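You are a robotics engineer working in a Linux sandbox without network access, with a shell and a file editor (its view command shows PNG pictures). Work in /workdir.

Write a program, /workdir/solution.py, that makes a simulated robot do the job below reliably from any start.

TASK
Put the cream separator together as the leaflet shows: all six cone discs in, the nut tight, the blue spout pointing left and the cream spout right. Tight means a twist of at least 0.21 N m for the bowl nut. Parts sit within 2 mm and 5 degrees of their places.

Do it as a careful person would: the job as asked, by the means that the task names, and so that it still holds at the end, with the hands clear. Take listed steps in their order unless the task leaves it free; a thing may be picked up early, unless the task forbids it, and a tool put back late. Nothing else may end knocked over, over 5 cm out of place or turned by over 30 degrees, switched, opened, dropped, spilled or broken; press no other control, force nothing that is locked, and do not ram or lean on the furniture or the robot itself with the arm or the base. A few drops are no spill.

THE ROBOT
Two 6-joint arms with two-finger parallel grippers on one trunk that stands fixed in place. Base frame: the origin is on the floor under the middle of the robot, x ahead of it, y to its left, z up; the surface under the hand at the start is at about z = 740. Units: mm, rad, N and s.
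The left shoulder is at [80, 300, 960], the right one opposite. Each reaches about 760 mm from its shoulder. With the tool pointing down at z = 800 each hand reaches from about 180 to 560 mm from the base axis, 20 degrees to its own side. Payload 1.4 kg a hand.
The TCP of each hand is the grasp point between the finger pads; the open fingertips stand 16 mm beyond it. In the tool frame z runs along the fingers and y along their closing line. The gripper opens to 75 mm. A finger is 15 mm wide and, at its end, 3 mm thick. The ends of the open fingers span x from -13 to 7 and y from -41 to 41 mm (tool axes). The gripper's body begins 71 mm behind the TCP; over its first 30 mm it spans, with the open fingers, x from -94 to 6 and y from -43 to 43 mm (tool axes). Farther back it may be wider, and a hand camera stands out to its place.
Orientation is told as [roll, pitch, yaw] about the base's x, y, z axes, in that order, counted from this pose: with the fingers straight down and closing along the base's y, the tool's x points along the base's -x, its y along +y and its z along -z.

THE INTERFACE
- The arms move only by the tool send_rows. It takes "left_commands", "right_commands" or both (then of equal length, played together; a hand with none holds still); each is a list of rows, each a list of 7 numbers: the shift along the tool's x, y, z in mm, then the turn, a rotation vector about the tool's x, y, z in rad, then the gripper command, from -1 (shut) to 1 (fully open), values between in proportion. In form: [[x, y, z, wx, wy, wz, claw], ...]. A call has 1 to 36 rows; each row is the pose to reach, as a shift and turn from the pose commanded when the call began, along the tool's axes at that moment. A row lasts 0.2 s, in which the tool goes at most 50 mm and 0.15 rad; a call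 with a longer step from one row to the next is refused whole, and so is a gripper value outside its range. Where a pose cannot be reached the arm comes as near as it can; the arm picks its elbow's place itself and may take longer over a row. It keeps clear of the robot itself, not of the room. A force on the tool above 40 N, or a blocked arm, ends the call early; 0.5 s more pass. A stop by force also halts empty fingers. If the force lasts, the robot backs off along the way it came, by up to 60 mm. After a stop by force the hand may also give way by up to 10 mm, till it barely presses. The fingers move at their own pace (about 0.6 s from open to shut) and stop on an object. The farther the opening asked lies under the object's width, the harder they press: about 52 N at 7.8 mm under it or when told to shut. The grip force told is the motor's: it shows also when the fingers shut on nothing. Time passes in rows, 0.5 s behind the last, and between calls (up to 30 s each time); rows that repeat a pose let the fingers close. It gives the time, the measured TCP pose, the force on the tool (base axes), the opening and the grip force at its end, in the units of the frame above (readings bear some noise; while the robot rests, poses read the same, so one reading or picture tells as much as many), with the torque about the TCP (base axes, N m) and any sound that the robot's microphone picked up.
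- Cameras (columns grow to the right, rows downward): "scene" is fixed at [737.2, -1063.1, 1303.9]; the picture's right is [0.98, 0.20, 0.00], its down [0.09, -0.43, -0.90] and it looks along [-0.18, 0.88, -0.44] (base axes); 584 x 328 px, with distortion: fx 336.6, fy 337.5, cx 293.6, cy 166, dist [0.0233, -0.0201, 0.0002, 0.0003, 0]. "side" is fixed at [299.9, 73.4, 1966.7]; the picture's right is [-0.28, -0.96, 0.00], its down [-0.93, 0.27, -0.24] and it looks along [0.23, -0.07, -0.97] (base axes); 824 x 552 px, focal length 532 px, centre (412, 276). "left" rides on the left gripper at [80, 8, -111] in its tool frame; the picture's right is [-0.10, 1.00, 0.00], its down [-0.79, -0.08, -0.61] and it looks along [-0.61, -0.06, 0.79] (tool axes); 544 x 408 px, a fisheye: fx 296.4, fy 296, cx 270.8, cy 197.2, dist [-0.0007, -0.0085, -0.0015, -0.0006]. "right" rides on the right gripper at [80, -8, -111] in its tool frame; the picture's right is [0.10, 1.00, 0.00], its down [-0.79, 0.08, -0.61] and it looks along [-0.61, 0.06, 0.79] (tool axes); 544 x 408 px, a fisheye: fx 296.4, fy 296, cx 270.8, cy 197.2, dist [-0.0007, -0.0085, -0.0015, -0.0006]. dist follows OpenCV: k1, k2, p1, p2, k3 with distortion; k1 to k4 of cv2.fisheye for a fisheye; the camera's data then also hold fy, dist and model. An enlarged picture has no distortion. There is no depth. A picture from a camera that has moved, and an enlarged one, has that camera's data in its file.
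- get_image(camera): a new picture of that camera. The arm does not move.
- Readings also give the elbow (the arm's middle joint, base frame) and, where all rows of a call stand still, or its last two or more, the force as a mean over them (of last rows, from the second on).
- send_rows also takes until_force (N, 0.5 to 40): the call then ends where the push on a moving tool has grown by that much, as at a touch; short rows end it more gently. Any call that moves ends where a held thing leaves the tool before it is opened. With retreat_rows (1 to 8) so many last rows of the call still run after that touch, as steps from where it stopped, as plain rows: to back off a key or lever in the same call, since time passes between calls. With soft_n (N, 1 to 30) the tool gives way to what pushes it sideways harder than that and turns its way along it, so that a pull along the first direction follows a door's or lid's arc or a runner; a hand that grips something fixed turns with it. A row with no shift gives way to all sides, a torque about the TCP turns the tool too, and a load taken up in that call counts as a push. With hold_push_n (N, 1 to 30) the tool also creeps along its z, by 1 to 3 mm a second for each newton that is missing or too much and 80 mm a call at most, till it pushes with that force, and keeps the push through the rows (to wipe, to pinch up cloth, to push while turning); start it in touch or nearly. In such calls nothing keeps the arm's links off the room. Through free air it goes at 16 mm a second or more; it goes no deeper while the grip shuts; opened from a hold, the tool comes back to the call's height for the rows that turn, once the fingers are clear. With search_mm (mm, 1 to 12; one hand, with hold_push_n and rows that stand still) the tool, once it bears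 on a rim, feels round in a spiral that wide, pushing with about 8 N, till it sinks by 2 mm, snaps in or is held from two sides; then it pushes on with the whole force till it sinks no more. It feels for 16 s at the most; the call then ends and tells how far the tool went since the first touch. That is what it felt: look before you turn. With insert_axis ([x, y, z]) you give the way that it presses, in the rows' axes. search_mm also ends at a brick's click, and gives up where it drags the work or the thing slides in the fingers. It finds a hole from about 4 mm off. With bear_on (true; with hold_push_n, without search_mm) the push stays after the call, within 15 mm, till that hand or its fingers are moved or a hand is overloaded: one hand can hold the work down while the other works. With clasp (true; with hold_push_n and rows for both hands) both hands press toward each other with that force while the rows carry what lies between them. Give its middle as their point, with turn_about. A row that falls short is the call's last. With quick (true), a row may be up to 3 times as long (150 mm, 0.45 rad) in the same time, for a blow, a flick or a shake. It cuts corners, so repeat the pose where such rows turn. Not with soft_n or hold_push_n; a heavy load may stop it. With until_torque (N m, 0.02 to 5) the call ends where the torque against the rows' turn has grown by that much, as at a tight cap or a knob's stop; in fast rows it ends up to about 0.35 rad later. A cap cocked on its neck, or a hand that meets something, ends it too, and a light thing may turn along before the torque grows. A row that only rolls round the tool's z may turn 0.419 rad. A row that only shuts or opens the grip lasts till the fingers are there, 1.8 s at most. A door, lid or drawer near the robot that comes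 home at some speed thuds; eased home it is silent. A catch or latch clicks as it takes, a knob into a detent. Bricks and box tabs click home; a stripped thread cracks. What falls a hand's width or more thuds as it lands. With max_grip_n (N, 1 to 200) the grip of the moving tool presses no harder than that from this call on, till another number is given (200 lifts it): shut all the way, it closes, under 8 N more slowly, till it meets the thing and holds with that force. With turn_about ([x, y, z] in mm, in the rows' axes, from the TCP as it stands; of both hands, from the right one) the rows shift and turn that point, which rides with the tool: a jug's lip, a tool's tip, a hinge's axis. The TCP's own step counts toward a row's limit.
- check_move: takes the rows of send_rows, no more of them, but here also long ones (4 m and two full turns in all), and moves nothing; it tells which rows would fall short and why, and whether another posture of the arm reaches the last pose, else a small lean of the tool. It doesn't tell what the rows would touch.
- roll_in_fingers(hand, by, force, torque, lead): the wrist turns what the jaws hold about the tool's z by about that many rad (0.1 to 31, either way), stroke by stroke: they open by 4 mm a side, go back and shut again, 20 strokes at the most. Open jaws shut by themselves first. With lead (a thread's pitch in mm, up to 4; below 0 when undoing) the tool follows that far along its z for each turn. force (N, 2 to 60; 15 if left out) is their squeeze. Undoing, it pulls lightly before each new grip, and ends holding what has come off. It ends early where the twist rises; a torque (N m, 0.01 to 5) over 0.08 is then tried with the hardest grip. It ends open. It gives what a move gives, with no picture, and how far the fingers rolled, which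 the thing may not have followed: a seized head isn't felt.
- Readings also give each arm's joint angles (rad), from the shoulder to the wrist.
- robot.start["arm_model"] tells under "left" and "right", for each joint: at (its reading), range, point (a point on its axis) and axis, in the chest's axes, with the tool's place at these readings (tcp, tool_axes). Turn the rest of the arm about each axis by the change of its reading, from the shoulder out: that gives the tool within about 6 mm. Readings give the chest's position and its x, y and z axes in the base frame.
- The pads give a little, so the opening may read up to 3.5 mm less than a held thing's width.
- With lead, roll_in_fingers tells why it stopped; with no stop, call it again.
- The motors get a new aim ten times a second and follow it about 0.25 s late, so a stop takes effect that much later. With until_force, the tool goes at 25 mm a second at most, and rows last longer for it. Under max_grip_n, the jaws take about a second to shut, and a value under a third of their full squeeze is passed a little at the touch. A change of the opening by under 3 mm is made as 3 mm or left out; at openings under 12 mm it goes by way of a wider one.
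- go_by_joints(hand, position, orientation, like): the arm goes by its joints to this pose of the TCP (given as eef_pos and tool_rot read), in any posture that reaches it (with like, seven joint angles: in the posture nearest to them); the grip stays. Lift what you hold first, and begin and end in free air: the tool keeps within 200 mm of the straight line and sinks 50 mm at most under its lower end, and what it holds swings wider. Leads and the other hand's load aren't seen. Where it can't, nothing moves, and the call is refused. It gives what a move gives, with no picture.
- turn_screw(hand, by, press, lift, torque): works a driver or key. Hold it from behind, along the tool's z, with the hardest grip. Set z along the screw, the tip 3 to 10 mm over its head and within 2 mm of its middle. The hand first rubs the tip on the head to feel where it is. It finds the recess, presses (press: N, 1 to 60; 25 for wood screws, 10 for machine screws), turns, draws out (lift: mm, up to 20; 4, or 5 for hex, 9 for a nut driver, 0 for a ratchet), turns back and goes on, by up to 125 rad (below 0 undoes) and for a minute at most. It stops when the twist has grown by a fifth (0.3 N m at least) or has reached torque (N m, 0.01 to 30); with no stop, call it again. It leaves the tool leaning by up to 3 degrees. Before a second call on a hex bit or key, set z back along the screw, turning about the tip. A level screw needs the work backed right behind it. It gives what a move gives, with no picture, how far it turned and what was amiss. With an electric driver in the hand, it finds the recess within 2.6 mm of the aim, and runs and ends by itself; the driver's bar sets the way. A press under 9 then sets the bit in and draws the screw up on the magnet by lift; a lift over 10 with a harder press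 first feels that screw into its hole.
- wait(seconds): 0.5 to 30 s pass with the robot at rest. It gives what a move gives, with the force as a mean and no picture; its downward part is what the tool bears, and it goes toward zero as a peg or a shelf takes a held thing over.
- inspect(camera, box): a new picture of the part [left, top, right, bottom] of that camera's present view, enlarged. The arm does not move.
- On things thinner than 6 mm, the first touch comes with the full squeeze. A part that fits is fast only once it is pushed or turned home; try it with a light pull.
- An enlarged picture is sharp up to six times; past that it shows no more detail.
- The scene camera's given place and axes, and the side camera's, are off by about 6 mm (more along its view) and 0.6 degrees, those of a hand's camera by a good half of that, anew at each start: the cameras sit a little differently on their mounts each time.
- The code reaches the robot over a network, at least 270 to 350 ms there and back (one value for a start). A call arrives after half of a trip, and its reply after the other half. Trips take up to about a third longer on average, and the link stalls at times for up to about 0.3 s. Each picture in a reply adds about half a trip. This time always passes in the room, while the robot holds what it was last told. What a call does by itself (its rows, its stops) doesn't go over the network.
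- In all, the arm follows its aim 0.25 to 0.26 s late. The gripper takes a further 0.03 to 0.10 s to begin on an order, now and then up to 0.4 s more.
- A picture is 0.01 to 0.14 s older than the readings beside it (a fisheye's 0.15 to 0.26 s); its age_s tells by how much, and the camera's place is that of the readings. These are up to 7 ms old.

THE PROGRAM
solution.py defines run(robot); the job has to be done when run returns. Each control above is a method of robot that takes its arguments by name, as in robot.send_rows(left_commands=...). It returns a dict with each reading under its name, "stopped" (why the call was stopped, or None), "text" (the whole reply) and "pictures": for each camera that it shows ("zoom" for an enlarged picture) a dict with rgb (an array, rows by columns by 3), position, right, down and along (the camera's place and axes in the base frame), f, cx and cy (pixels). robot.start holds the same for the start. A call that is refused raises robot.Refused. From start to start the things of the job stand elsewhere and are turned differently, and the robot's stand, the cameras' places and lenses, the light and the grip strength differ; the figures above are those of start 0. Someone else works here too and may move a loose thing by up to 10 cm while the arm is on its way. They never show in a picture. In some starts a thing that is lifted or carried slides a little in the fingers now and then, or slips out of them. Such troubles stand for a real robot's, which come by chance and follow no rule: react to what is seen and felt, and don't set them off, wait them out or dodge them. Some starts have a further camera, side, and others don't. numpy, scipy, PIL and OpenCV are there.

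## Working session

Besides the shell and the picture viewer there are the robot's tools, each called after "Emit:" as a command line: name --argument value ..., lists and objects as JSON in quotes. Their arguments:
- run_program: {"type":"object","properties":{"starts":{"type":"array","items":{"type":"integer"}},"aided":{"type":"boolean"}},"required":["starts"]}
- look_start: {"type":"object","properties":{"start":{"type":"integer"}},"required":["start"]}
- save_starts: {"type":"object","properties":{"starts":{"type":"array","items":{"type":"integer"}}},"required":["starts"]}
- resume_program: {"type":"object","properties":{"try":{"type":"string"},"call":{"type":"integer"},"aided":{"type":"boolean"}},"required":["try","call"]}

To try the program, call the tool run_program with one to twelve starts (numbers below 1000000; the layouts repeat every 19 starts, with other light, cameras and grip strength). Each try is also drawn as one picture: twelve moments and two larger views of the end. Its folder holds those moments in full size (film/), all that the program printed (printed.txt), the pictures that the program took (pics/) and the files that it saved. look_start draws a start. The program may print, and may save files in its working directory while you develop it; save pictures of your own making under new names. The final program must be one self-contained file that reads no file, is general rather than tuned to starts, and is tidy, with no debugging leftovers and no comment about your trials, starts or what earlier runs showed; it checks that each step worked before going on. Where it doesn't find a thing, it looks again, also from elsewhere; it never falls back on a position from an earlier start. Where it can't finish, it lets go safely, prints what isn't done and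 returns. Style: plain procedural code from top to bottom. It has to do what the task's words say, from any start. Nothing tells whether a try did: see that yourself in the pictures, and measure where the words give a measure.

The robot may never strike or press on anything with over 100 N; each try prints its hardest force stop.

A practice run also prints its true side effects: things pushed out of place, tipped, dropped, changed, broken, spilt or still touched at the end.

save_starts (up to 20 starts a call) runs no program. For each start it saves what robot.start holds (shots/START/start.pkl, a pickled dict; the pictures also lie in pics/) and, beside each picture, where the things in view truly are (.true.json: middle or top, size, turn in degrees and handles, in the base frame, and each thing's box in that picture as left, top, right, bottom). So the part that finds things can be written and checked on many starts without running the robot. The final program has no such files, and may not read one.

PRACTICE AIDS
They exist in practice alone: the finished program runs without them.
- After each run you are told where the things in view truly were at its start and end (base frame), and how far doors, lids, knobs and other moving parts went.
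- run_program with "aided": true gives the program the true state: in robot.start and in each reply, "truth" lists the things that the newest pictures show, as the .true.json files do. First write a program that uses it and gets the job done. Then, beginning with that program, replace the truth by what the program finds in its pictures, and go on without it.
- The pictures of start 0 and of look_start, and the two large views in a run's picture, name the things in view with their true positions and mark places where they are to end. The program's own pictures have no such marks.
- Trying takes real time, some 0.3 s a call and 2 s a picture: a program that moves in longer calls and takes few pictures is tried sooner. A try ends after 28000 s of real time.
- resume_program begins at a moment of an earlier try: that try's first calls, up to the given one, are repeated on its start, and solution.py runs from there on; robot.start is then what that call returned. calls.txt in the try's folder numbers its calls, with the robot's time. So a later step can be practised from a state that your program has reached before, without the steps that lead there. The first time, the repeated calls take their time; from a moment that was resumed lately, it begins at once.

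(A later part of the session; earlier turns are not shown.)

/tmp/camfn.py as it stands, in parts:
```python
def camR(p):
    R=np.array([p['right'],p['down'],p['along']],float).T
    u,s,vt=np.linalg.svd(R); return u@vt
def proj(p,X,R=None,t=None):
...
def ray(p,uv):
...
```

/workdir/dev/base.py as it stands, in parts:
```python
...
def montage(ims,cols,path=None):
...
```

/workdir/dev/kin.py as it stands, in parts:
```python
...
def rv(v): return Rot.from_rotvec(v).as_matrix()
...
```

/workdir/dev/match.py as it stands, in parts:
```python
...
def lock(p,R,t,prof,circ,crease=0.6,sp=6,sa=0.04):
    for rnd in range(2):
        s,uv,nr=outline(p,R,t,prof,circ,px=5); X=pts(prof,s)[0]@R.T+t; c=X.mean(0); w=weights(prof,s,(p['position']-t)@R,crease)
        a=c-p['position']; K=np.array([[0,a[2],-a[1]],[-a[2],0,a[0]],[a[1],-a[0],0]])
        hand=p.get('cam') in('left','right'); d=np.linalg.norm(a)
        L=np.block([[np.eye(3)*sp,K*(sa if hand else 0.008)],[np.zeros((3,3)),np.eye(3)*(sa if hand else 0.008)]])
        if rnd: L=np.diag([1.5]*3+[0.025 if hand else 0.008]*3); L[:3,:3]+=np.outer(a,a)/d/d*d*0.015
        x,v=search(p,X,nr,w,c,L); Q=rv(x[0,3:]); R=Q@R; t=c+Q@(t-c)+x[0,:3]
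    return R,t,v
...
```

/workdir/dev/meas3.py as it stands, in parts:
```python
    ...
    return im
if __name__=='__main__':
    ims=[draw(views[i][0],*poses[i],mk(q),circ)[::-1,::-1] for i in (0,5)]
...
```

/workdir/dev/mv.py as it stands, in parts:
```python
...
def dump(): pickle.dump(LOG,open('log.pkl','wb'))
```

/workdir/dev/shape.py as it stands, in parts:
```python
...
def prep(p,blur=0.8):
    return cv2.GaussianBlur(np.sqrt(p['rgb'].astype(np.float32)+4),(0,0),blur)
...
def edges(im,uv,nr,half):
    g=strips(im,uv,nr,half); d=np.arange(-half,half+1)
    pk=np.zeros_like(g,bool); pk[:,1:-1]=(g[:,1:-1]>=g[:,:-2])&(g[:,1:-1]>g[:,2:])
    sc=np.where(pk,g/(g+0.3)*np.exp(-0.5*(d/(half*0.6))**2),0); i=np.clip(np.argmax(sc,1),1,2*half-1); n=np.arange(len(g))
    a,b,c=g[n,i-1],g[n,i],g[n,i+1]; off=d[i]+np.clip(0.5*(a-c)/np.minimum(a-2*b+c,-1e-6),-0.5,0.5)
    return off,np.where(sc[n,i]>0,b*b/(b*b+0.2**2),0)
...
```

View /workdir/tmp/a.png

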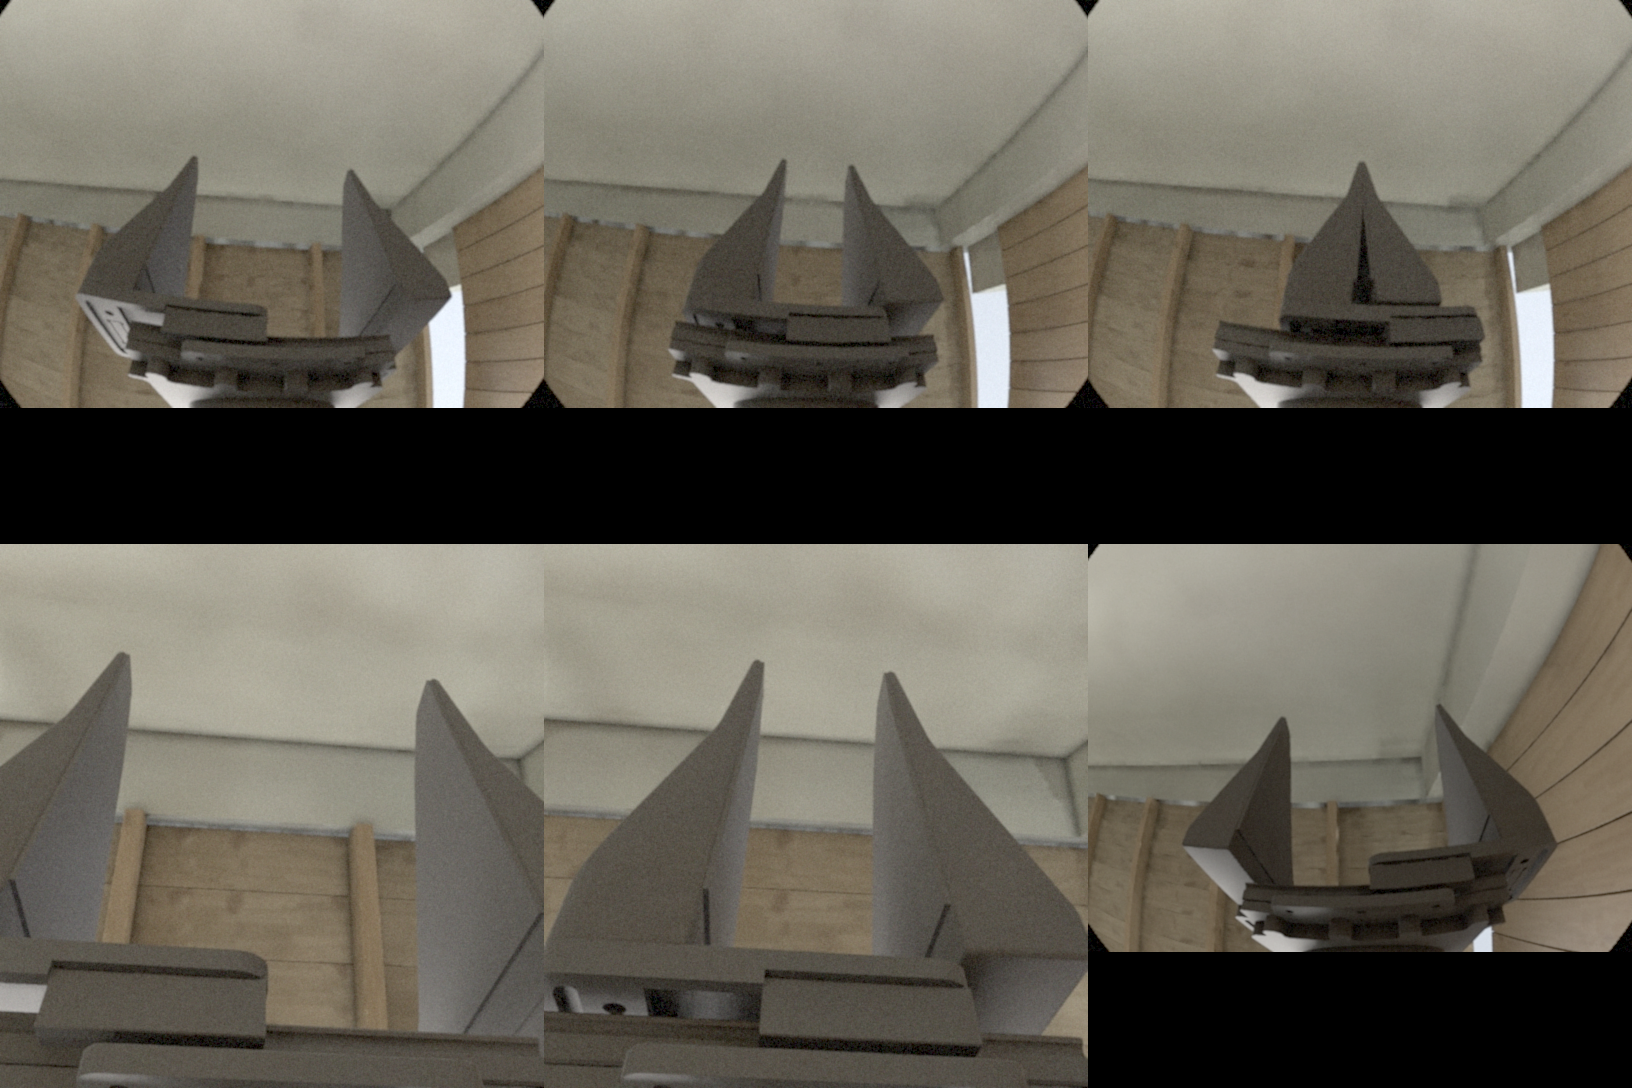

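```bash
cd /workdir/dev; cat > fing.py <<'E'
from match import *
MOUNT={'left':(np.array([80.5,8,-110.7]),rv([-0.4965,-0.5475,1.6015])),'right':(np.array([80.5,-8,-110.7]),rv([-0.5336,-0.4839,1.4152]))}
def intool(p):
    s=p['state'][p['cam']]; return s['R'].T@(p['position']-s['p']),s['R'].T@camR(p)
ZA=np.array([13,8,0,-10,-20,-32,-45,-58.]); ZC=np.array([15,8,0,-10,-20,-32,-45,-56.])
def curves(x):
    A=np.c_[x[:8],np.zeros(8),ZA]; C=np.c_[x[8:16],x[16:24],ZC]
    E=np.array([[x[24],0.7,x[25]],[x[24],2.2,x[25]]])
    return [A,C,E]
def fpts(x,w):
    P=[];T=[]
    for c in curves(x):
        f=np.array([.17,.5,.83])[:,None,None]; p=(c[:-1]+f*(c[1:]-c[:-1])).reshape(-1,3); t=np.tile(c[1:]-c[:-1],(3,1))
        for s in (1,-1): P.append((p+[0,w/2,0])*[1,s,1]); T.append(t*[1,s,1])
    T=np.vstack(T); return np.vstack(P),T/np.linalg.norm(T,axis=1,keepdims=True)
def cam(v,m):
    t,R=v['m']; return rv(m[3:]*0.003)@R,t+m[:3]*2
if __name__=='__main__':
    V=[]
    for i,s in enumerate((0,4,9)):
        for p in pickle.load(open(f'/workdir/runs/010_start{s}/log.pkl','rb')):
            w=p['state'][p['cam']]['w']
            if p['tag'].startswith('finger') and w>20: V.append(dict(p=p,im=prep(p),m=intool(p),k=2*i+(p['cam']=='left'),w=w))
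    x0=np.r_[[-8,-12,-17,-25,-33,-40,-48,-56],[6,6,6,7,7,8,9,10],[3,3.5,4.5,7,13,21,28,34],5,16]
    x=np.r_[x0,np.zeros(36)]
    for half in (16,14,12,10,8,6,4,3,3):
        obs=[]
        for v in V:
            R,t=cam(v,x[26+6*v['k']:][:6]); P,T=fpts(x,v['w']); uv=proj(v['p'],P,R,t); tg=proj(v['p'],P+0.05*T,R,t)-uv; nr=np.c_[tg[:,1],-tg[:,0]]/np.linalg.norm(tg,axis=1)[:,None]
            h=half*2 if v['p']['tag']=='fingerz' else half
            off,w=edges(v['im'],uv,nr,h); H,W=v['im'].shape[:2]; w*=(uv>4).all(1)&(uv[:,0]<W-5)&(uv[:,1]<H-5)
            obs.append((uv+nr*off[:,None],nr,np.sqrt(w)))
        def res(x):
            out=[(x[:26]-x0)*0.1,x[26:]*0.5]
            for v,(m,nr,w) in zip(V,obs):
                R,t=cam(v,x[26+6*v['k']:][:6]); out.append(((proj(v['p'],fpts(x,v['w'])[0],R,t)-m)*nr).sum(1)*w)
            return np.concatenate(out)
        r=least_squares(res,x,loss='cauchy',f_scale=half/5,max_nfev=8); x=r.x; print(half,np.median(np.abs(r.fun)))
    np.set_printoptions(suppress=True,linewidth=150)
    print(x[:8].round(1),x[8:16].round(1),x[16:24].round(1),x[24:26].round(1)); print((x[26:].reshape(6,6)*[2,2,2,.17,.17,.17]).round(2))
    pickle.dump(x,open('/workdir/tmp/fing.pkl','wb'))
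    ims=[]
    for v in [V[i] for i in (1,12,20)]:
        R,t=cam(v,x[26+6*v['k']:][:6]); im=(255*(v['p']['rgb']/255.)**0.6).astype(np.uint8)
        for u in proj(v['p'],fpts(x,v['w'])[0],R,t): cv2.circle(im,(int(u[0]*8),int(u[1]*8)),8,(0,255,0),-1,cv2.LINE_AA,3)
        ims.append(im[80:440])
    montage(ims,3,'/workdir/tmp/a.png')
E
time python fing.py
```

```text
16 0.9136165394206038
14 0.5973999803222497
12 0.5551569558528264
10 0.4888522596809364
8 0.4578240679688469
6 0.4497233623546357
4 0.3981839213587042
3 0.3644548328603412
3 0.3491692495553407
[ -9.1 -14.4 -19.5 -26.1 -31.6 -41.7 -50.9 -70.7] [ 7.1  7.2  6.6  7.8  7.4  7.1  3.6 16. ] [ 3.6  4.8  6.5  8.  12.7 18.  39.7 31. ] [ 7.3 19.4]
[[ 2.52 -1.71  4.71 -0.54  0.02 -0.02]
 [-2.89  3.31  8.81 -0.1  -0.05  0.13]
 [ 0.27 -0.89  6.67 -0.1   0.05 -0.29]
 [ 0.49  0.76  6.62  0.05  0.62  0.21]
 [ 2.39 -1.51  0.32 -0.1  -0.05  0.02]
 [-4.38  0.55 10.29  0.27  0.01  0.46]]
real	0m19.402s
user	0m25.435s
sys	0m0.216s
```

View /workdir/tmp/a.png

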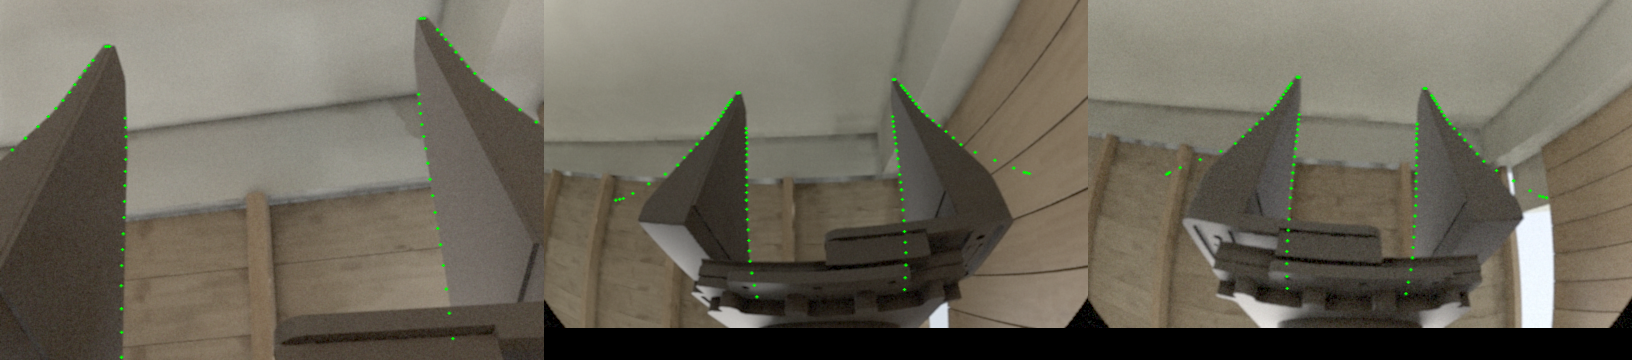

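```bash
cd /workdir/dev; python - <<'E'
import re
s=open('fing.py').read()
s=s.replace("ZA=np.array([13,8,0,-10,-20,-32,-45,-58.]); ZC=np.array([15,8,0,-10,-20,-32,-45,-56.])","ZA=np.array([15,13,10,5,0,-8,-17,-27.]); ZC=np.array([15,8,0,-8,-16,-28,-40,-52.])")
s=s.replace("x0=np.r_[[-8,-12,-17,-25,-33,-40,-48,-56],[6,6,6,7,7,8,9,10],[3,3.5,4.5,7,13,21,28,34],5,16]","x0=np.r_[[0,-6,-11,-16,-19,-24,-30,-38],[6,6,6,7,7,8,9,10],[3,4.5,6.5,8,12,18,24,28],6,16]")
s=s.replace("out=[(x[:26]-x0)*0.1,x[26:]*0.5]","out=[(x[:26]-x0)*0.1,x[26:]*0.5,[(x[25]-16)*5]*20,[(x[24]-6)*5]*20]")
s=s.replace("(16,14,12,10,8,6,4,3,3)","(14,12,10,8,6,5,4,3,3)")
open('fing.py','w').write(s)
E
time python fing.py
```

```text
14 0.7890228555214471
12 0.45772192710910764
10 0.3960883171522678
8 0.38450653591263484
6 0.39359418927512557
5 0.3924098610541846
4 0.4062003736512818
3 0.3771043867627504
3 0.3666407840449818
[-17.5 -19.5 -22.2 -24.9 -28.1 -33.7 -38.7 -46.1] [ 1.2  1.3  0.9  2.4  1.5 -1.4  9.6  2.2] [ 4.4  5.7  7.2  8.6 13.  20.7 22.8 34.2] [ 6. 16.]
[[ -3.31  -2.02   9.33  -0.54  -0.03  -0.2 ]
 [ -8.75   3.31  13.25  -0.1   -0.01   0.13]
 [ -5.39  -1.02  11.42  -0.06  -0.1   -0.4 ]
 [ -4.54   1.02  11.96   0.12   0.11   0.28]
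 [ -3.16  -1.74   5.2   -0.13  -0.25  -0.09]
 [-10.69   0.55  14.5    0.26   0.29   0.46]]
real	0m17.671s
user	0m23.910s
sys	0m0.178s
```

View /workdir/tmp/a.png

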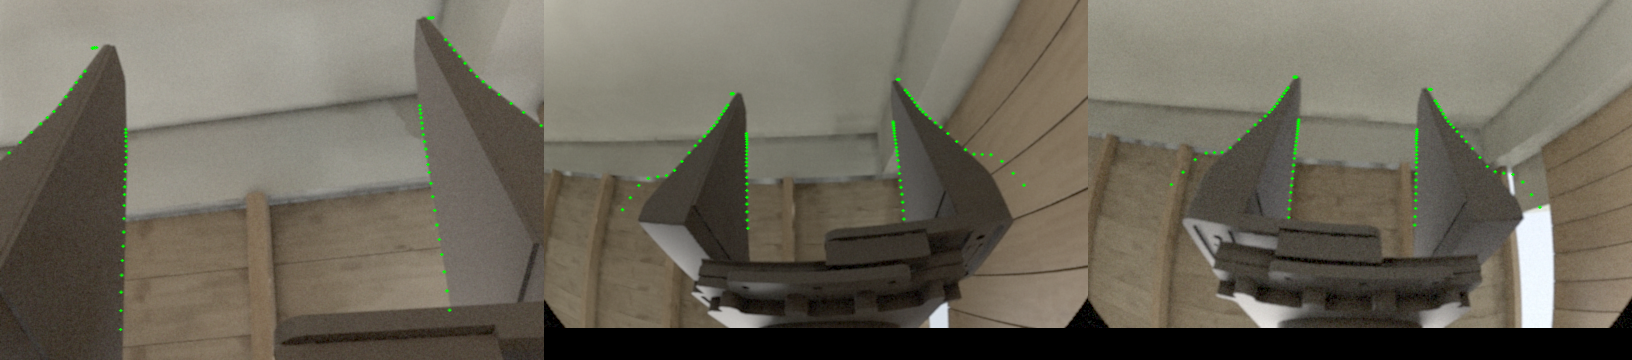

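```bash
cd /workdir/dev; python - <<'E'
from fing import *
L=pickle.load(open('/workdir/runs/010_start4/log.pkl','rb'))
F=[p for p in L if p['tag']=='finger']; p=F[6]; t,R=intool(p); q=dict(p,position=t,right=R[:,0],down=R[:,1],along=R[:,2])
np.set_printoptions(suppress=True,precision=1)
def hit(uv,ax,val):
    d=ray(q,np.array(uv,float)); return t+d*((val-t[ax])/d[:,ax])[:,None]
print(hit([(196,157),(198,162),(198,190),(192,250),(188,295)],1,-37.5))
print(hit([(348,171),(345,180),(342,200),(341,260),(340,335)],1,37.5))
print(hit([(192,158),(183,176),(168,198),(130,228),(100,256),(80,293)],0,7))
print(hit([(353,171),(360,188),(375,208),(410,238),(432,262),(451,295)],0,7))
Z=[p for p in L if p['tag']=='fingerz']
g=lambda p:(255*(p['rgb']/255.)**0.6).astype(np.uint8)
a=cv2.resize(g(Z[2])[90:250,40:200],None,fx=3,fy=3,interpolation=cv2.INTER_CUBIC); b=cv2.resize(g(Z[2])[120:280,380:540],None,fx=3,fy=3,interpolation=cv2.INTER_CUBIC)
montage([a,b],2,'/workdir/tmp/a.png')
E
```

```text
[[  7.7 -37.5   9.9]
 [  2.5 -37.5  13.7]
 [-12.6 -37.5  10.5]
 [-33.2 -37.5 -13. ]
 [-46.7 -37.5 -31.7]]
[[  6.5  37.5  11. ]
 [  0.6  37.5  11.6]
 [ -9.3  37.5   7.4]
 [-28.2  37.5 -17.3]
 [-47.   37.5 -49.8]]
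[[  7.  -39.5   9.8]
 [  7.  -40.1  -5.9]
 [  7.  -42.5 -22. ]
 [  7.  -52.1 -40.8]
 [  7.  -58.3 -55.5]
 [  7.  -59.4 -71.1]]
[[  7.   40.   10.6]
 [  7.   40.   -3.8]
 [  7.   43.6 -17.9]
 [  7.   54.5 -35.5]
 [  7.   59.9 -48.2]
 [  7.   62.2 -63.9]]
```

View /workdir/tmp/a.png

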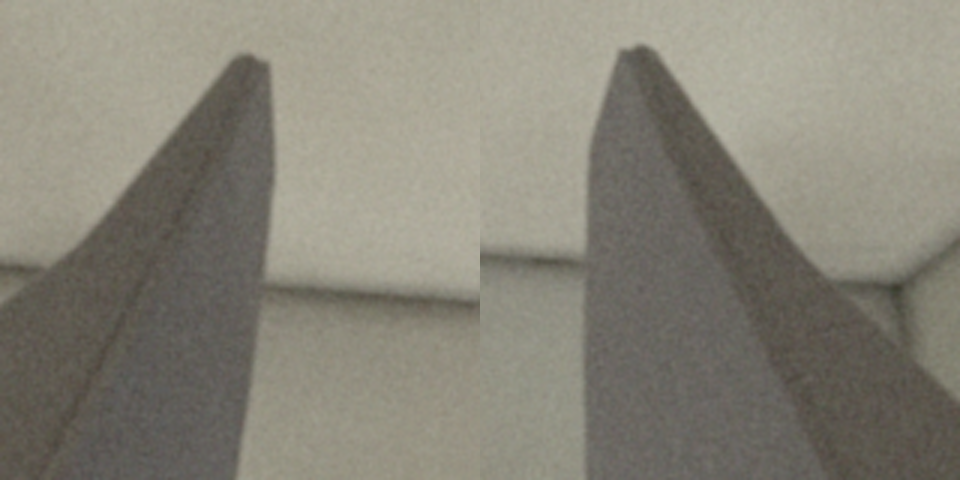

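```bash
cd /workdir/dev; python - <<'E'
s=open('fing.py').read()
a=s.index("ZA=");b=s.index("def cam(")
s=s[:a]+'''def curves(x):
    A=np.c_[x[0:8:2],np.zeros(4),x[1:8:2]]; C=x[8:23].reshape(5,3)
    return [A,C,np.array([[C[0,0],0.5,C[0,2]],[C[0,0],2,C[0,2]]])]
N=[(3,10,5),(10,6,3,3),(3,)]
def fpts(x,w):
    P=[];T=[]
    for c,ns in zip(curves(x),N):
        for a,b,n in zip(c[:-1],c[1:],ns):
            p=a+((np.arange(n)+.5)/n)[:,None]*(b-a); t=np.tile(b-a,(n,1))
            for s in (1,-1): P.append((p+[0,w/2,0])*[1,s,1]); T.append(t*[1,s,1])
    T=np.vstack(T); return np.vstack(P),T/np.linalg.norm(T,axis=1,keepdims=True)
'''+s[b:]
a=s.index("x0=np.r_");b=s.index("\n",a)
s=s[:a]+"x0=np.r_[6,14.5,-7,14,-28,-8,-38,-24, 7,2.5,14, 7,5,-14, 7,16,-34, 7,21.5,-48, 7,23.3,-61,0,0,0]"+s[b:]
s=s.replace("out=[(x[:26]-x0)*0.1,x[26:]*0.5,[(x[25]-16)*5]*20,[(x[24]-6)*5]*20]","out=[(x[:26]-x0)*0.15]*6+[x[26:]*0.3]*4")
s=s.replace("x=np.r_[x0,np.zeros(36)]","x=np.r_[x0,(np.array([[2.5,-1.7,-1.5,0,0,0],[-2.9,3.3,2.6,0,0,0],[0.3,-.9,.5,0,0,0],[.5,.8,.4,0,0,0],[2.4,-1.5,-5.9,0,0,0],[-4.4,.5,4,0,0,0]])/2).ravel()]")
s=s.replace("(14,12,10,8,6,5,4,3,3)","(6,5,4,3,3,3)")
s=s.replace("print(x[:8].round(1),x[8:16].round(1),x[16:24].round(1),x[24:26].round(1))","print(*[c.round(2) for c in curves(x)],sep='\\n')")
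open('fing.py','w').write(s)
E
time python fing.py
```

```text
6 0.42608470764233497
5 0.33400714164972156
4 0.3107947751525778
3 0.2867400882299792
3 0.28248904603150493
3 0.2790522502828555
[[  5.99   0.    13.21]
 [ -5.28   0.    13.49]
 [-20.14   0.    -4.13]
 [-32.84   0.   -25.34]]
[[  5.75   2.69  13.67]
 [  5.76   7.55 -13.3 ]
 [  5.97  16.02 -33.99]
 [  5.86  22.97 -50.31]
 [  9.47  22.71 -60.29]]
[[ 5.75  0.5  13.67]
 [ 5.75  2.   13.67]]
[[ 1.15 -1.67 -1.25 -0.51 -0.01 -0.02]
 [-3.97  3.36  2.67 -0.   -0.17  0.04]
 [-1.24 -0.91  0.81 -0.12  0.07 -0.28]
 [-0.83  0.23  0.76  0.03  0.56 -0.08]
 [ 1.08 -1.56 -5.63 -0.1  -0.1   0.  ]
 [-5.67  0.35  4.1   0.31 -0.    0.29]]
real	0m22.554s
user	0m26.995s
sys	0m0.195s
```

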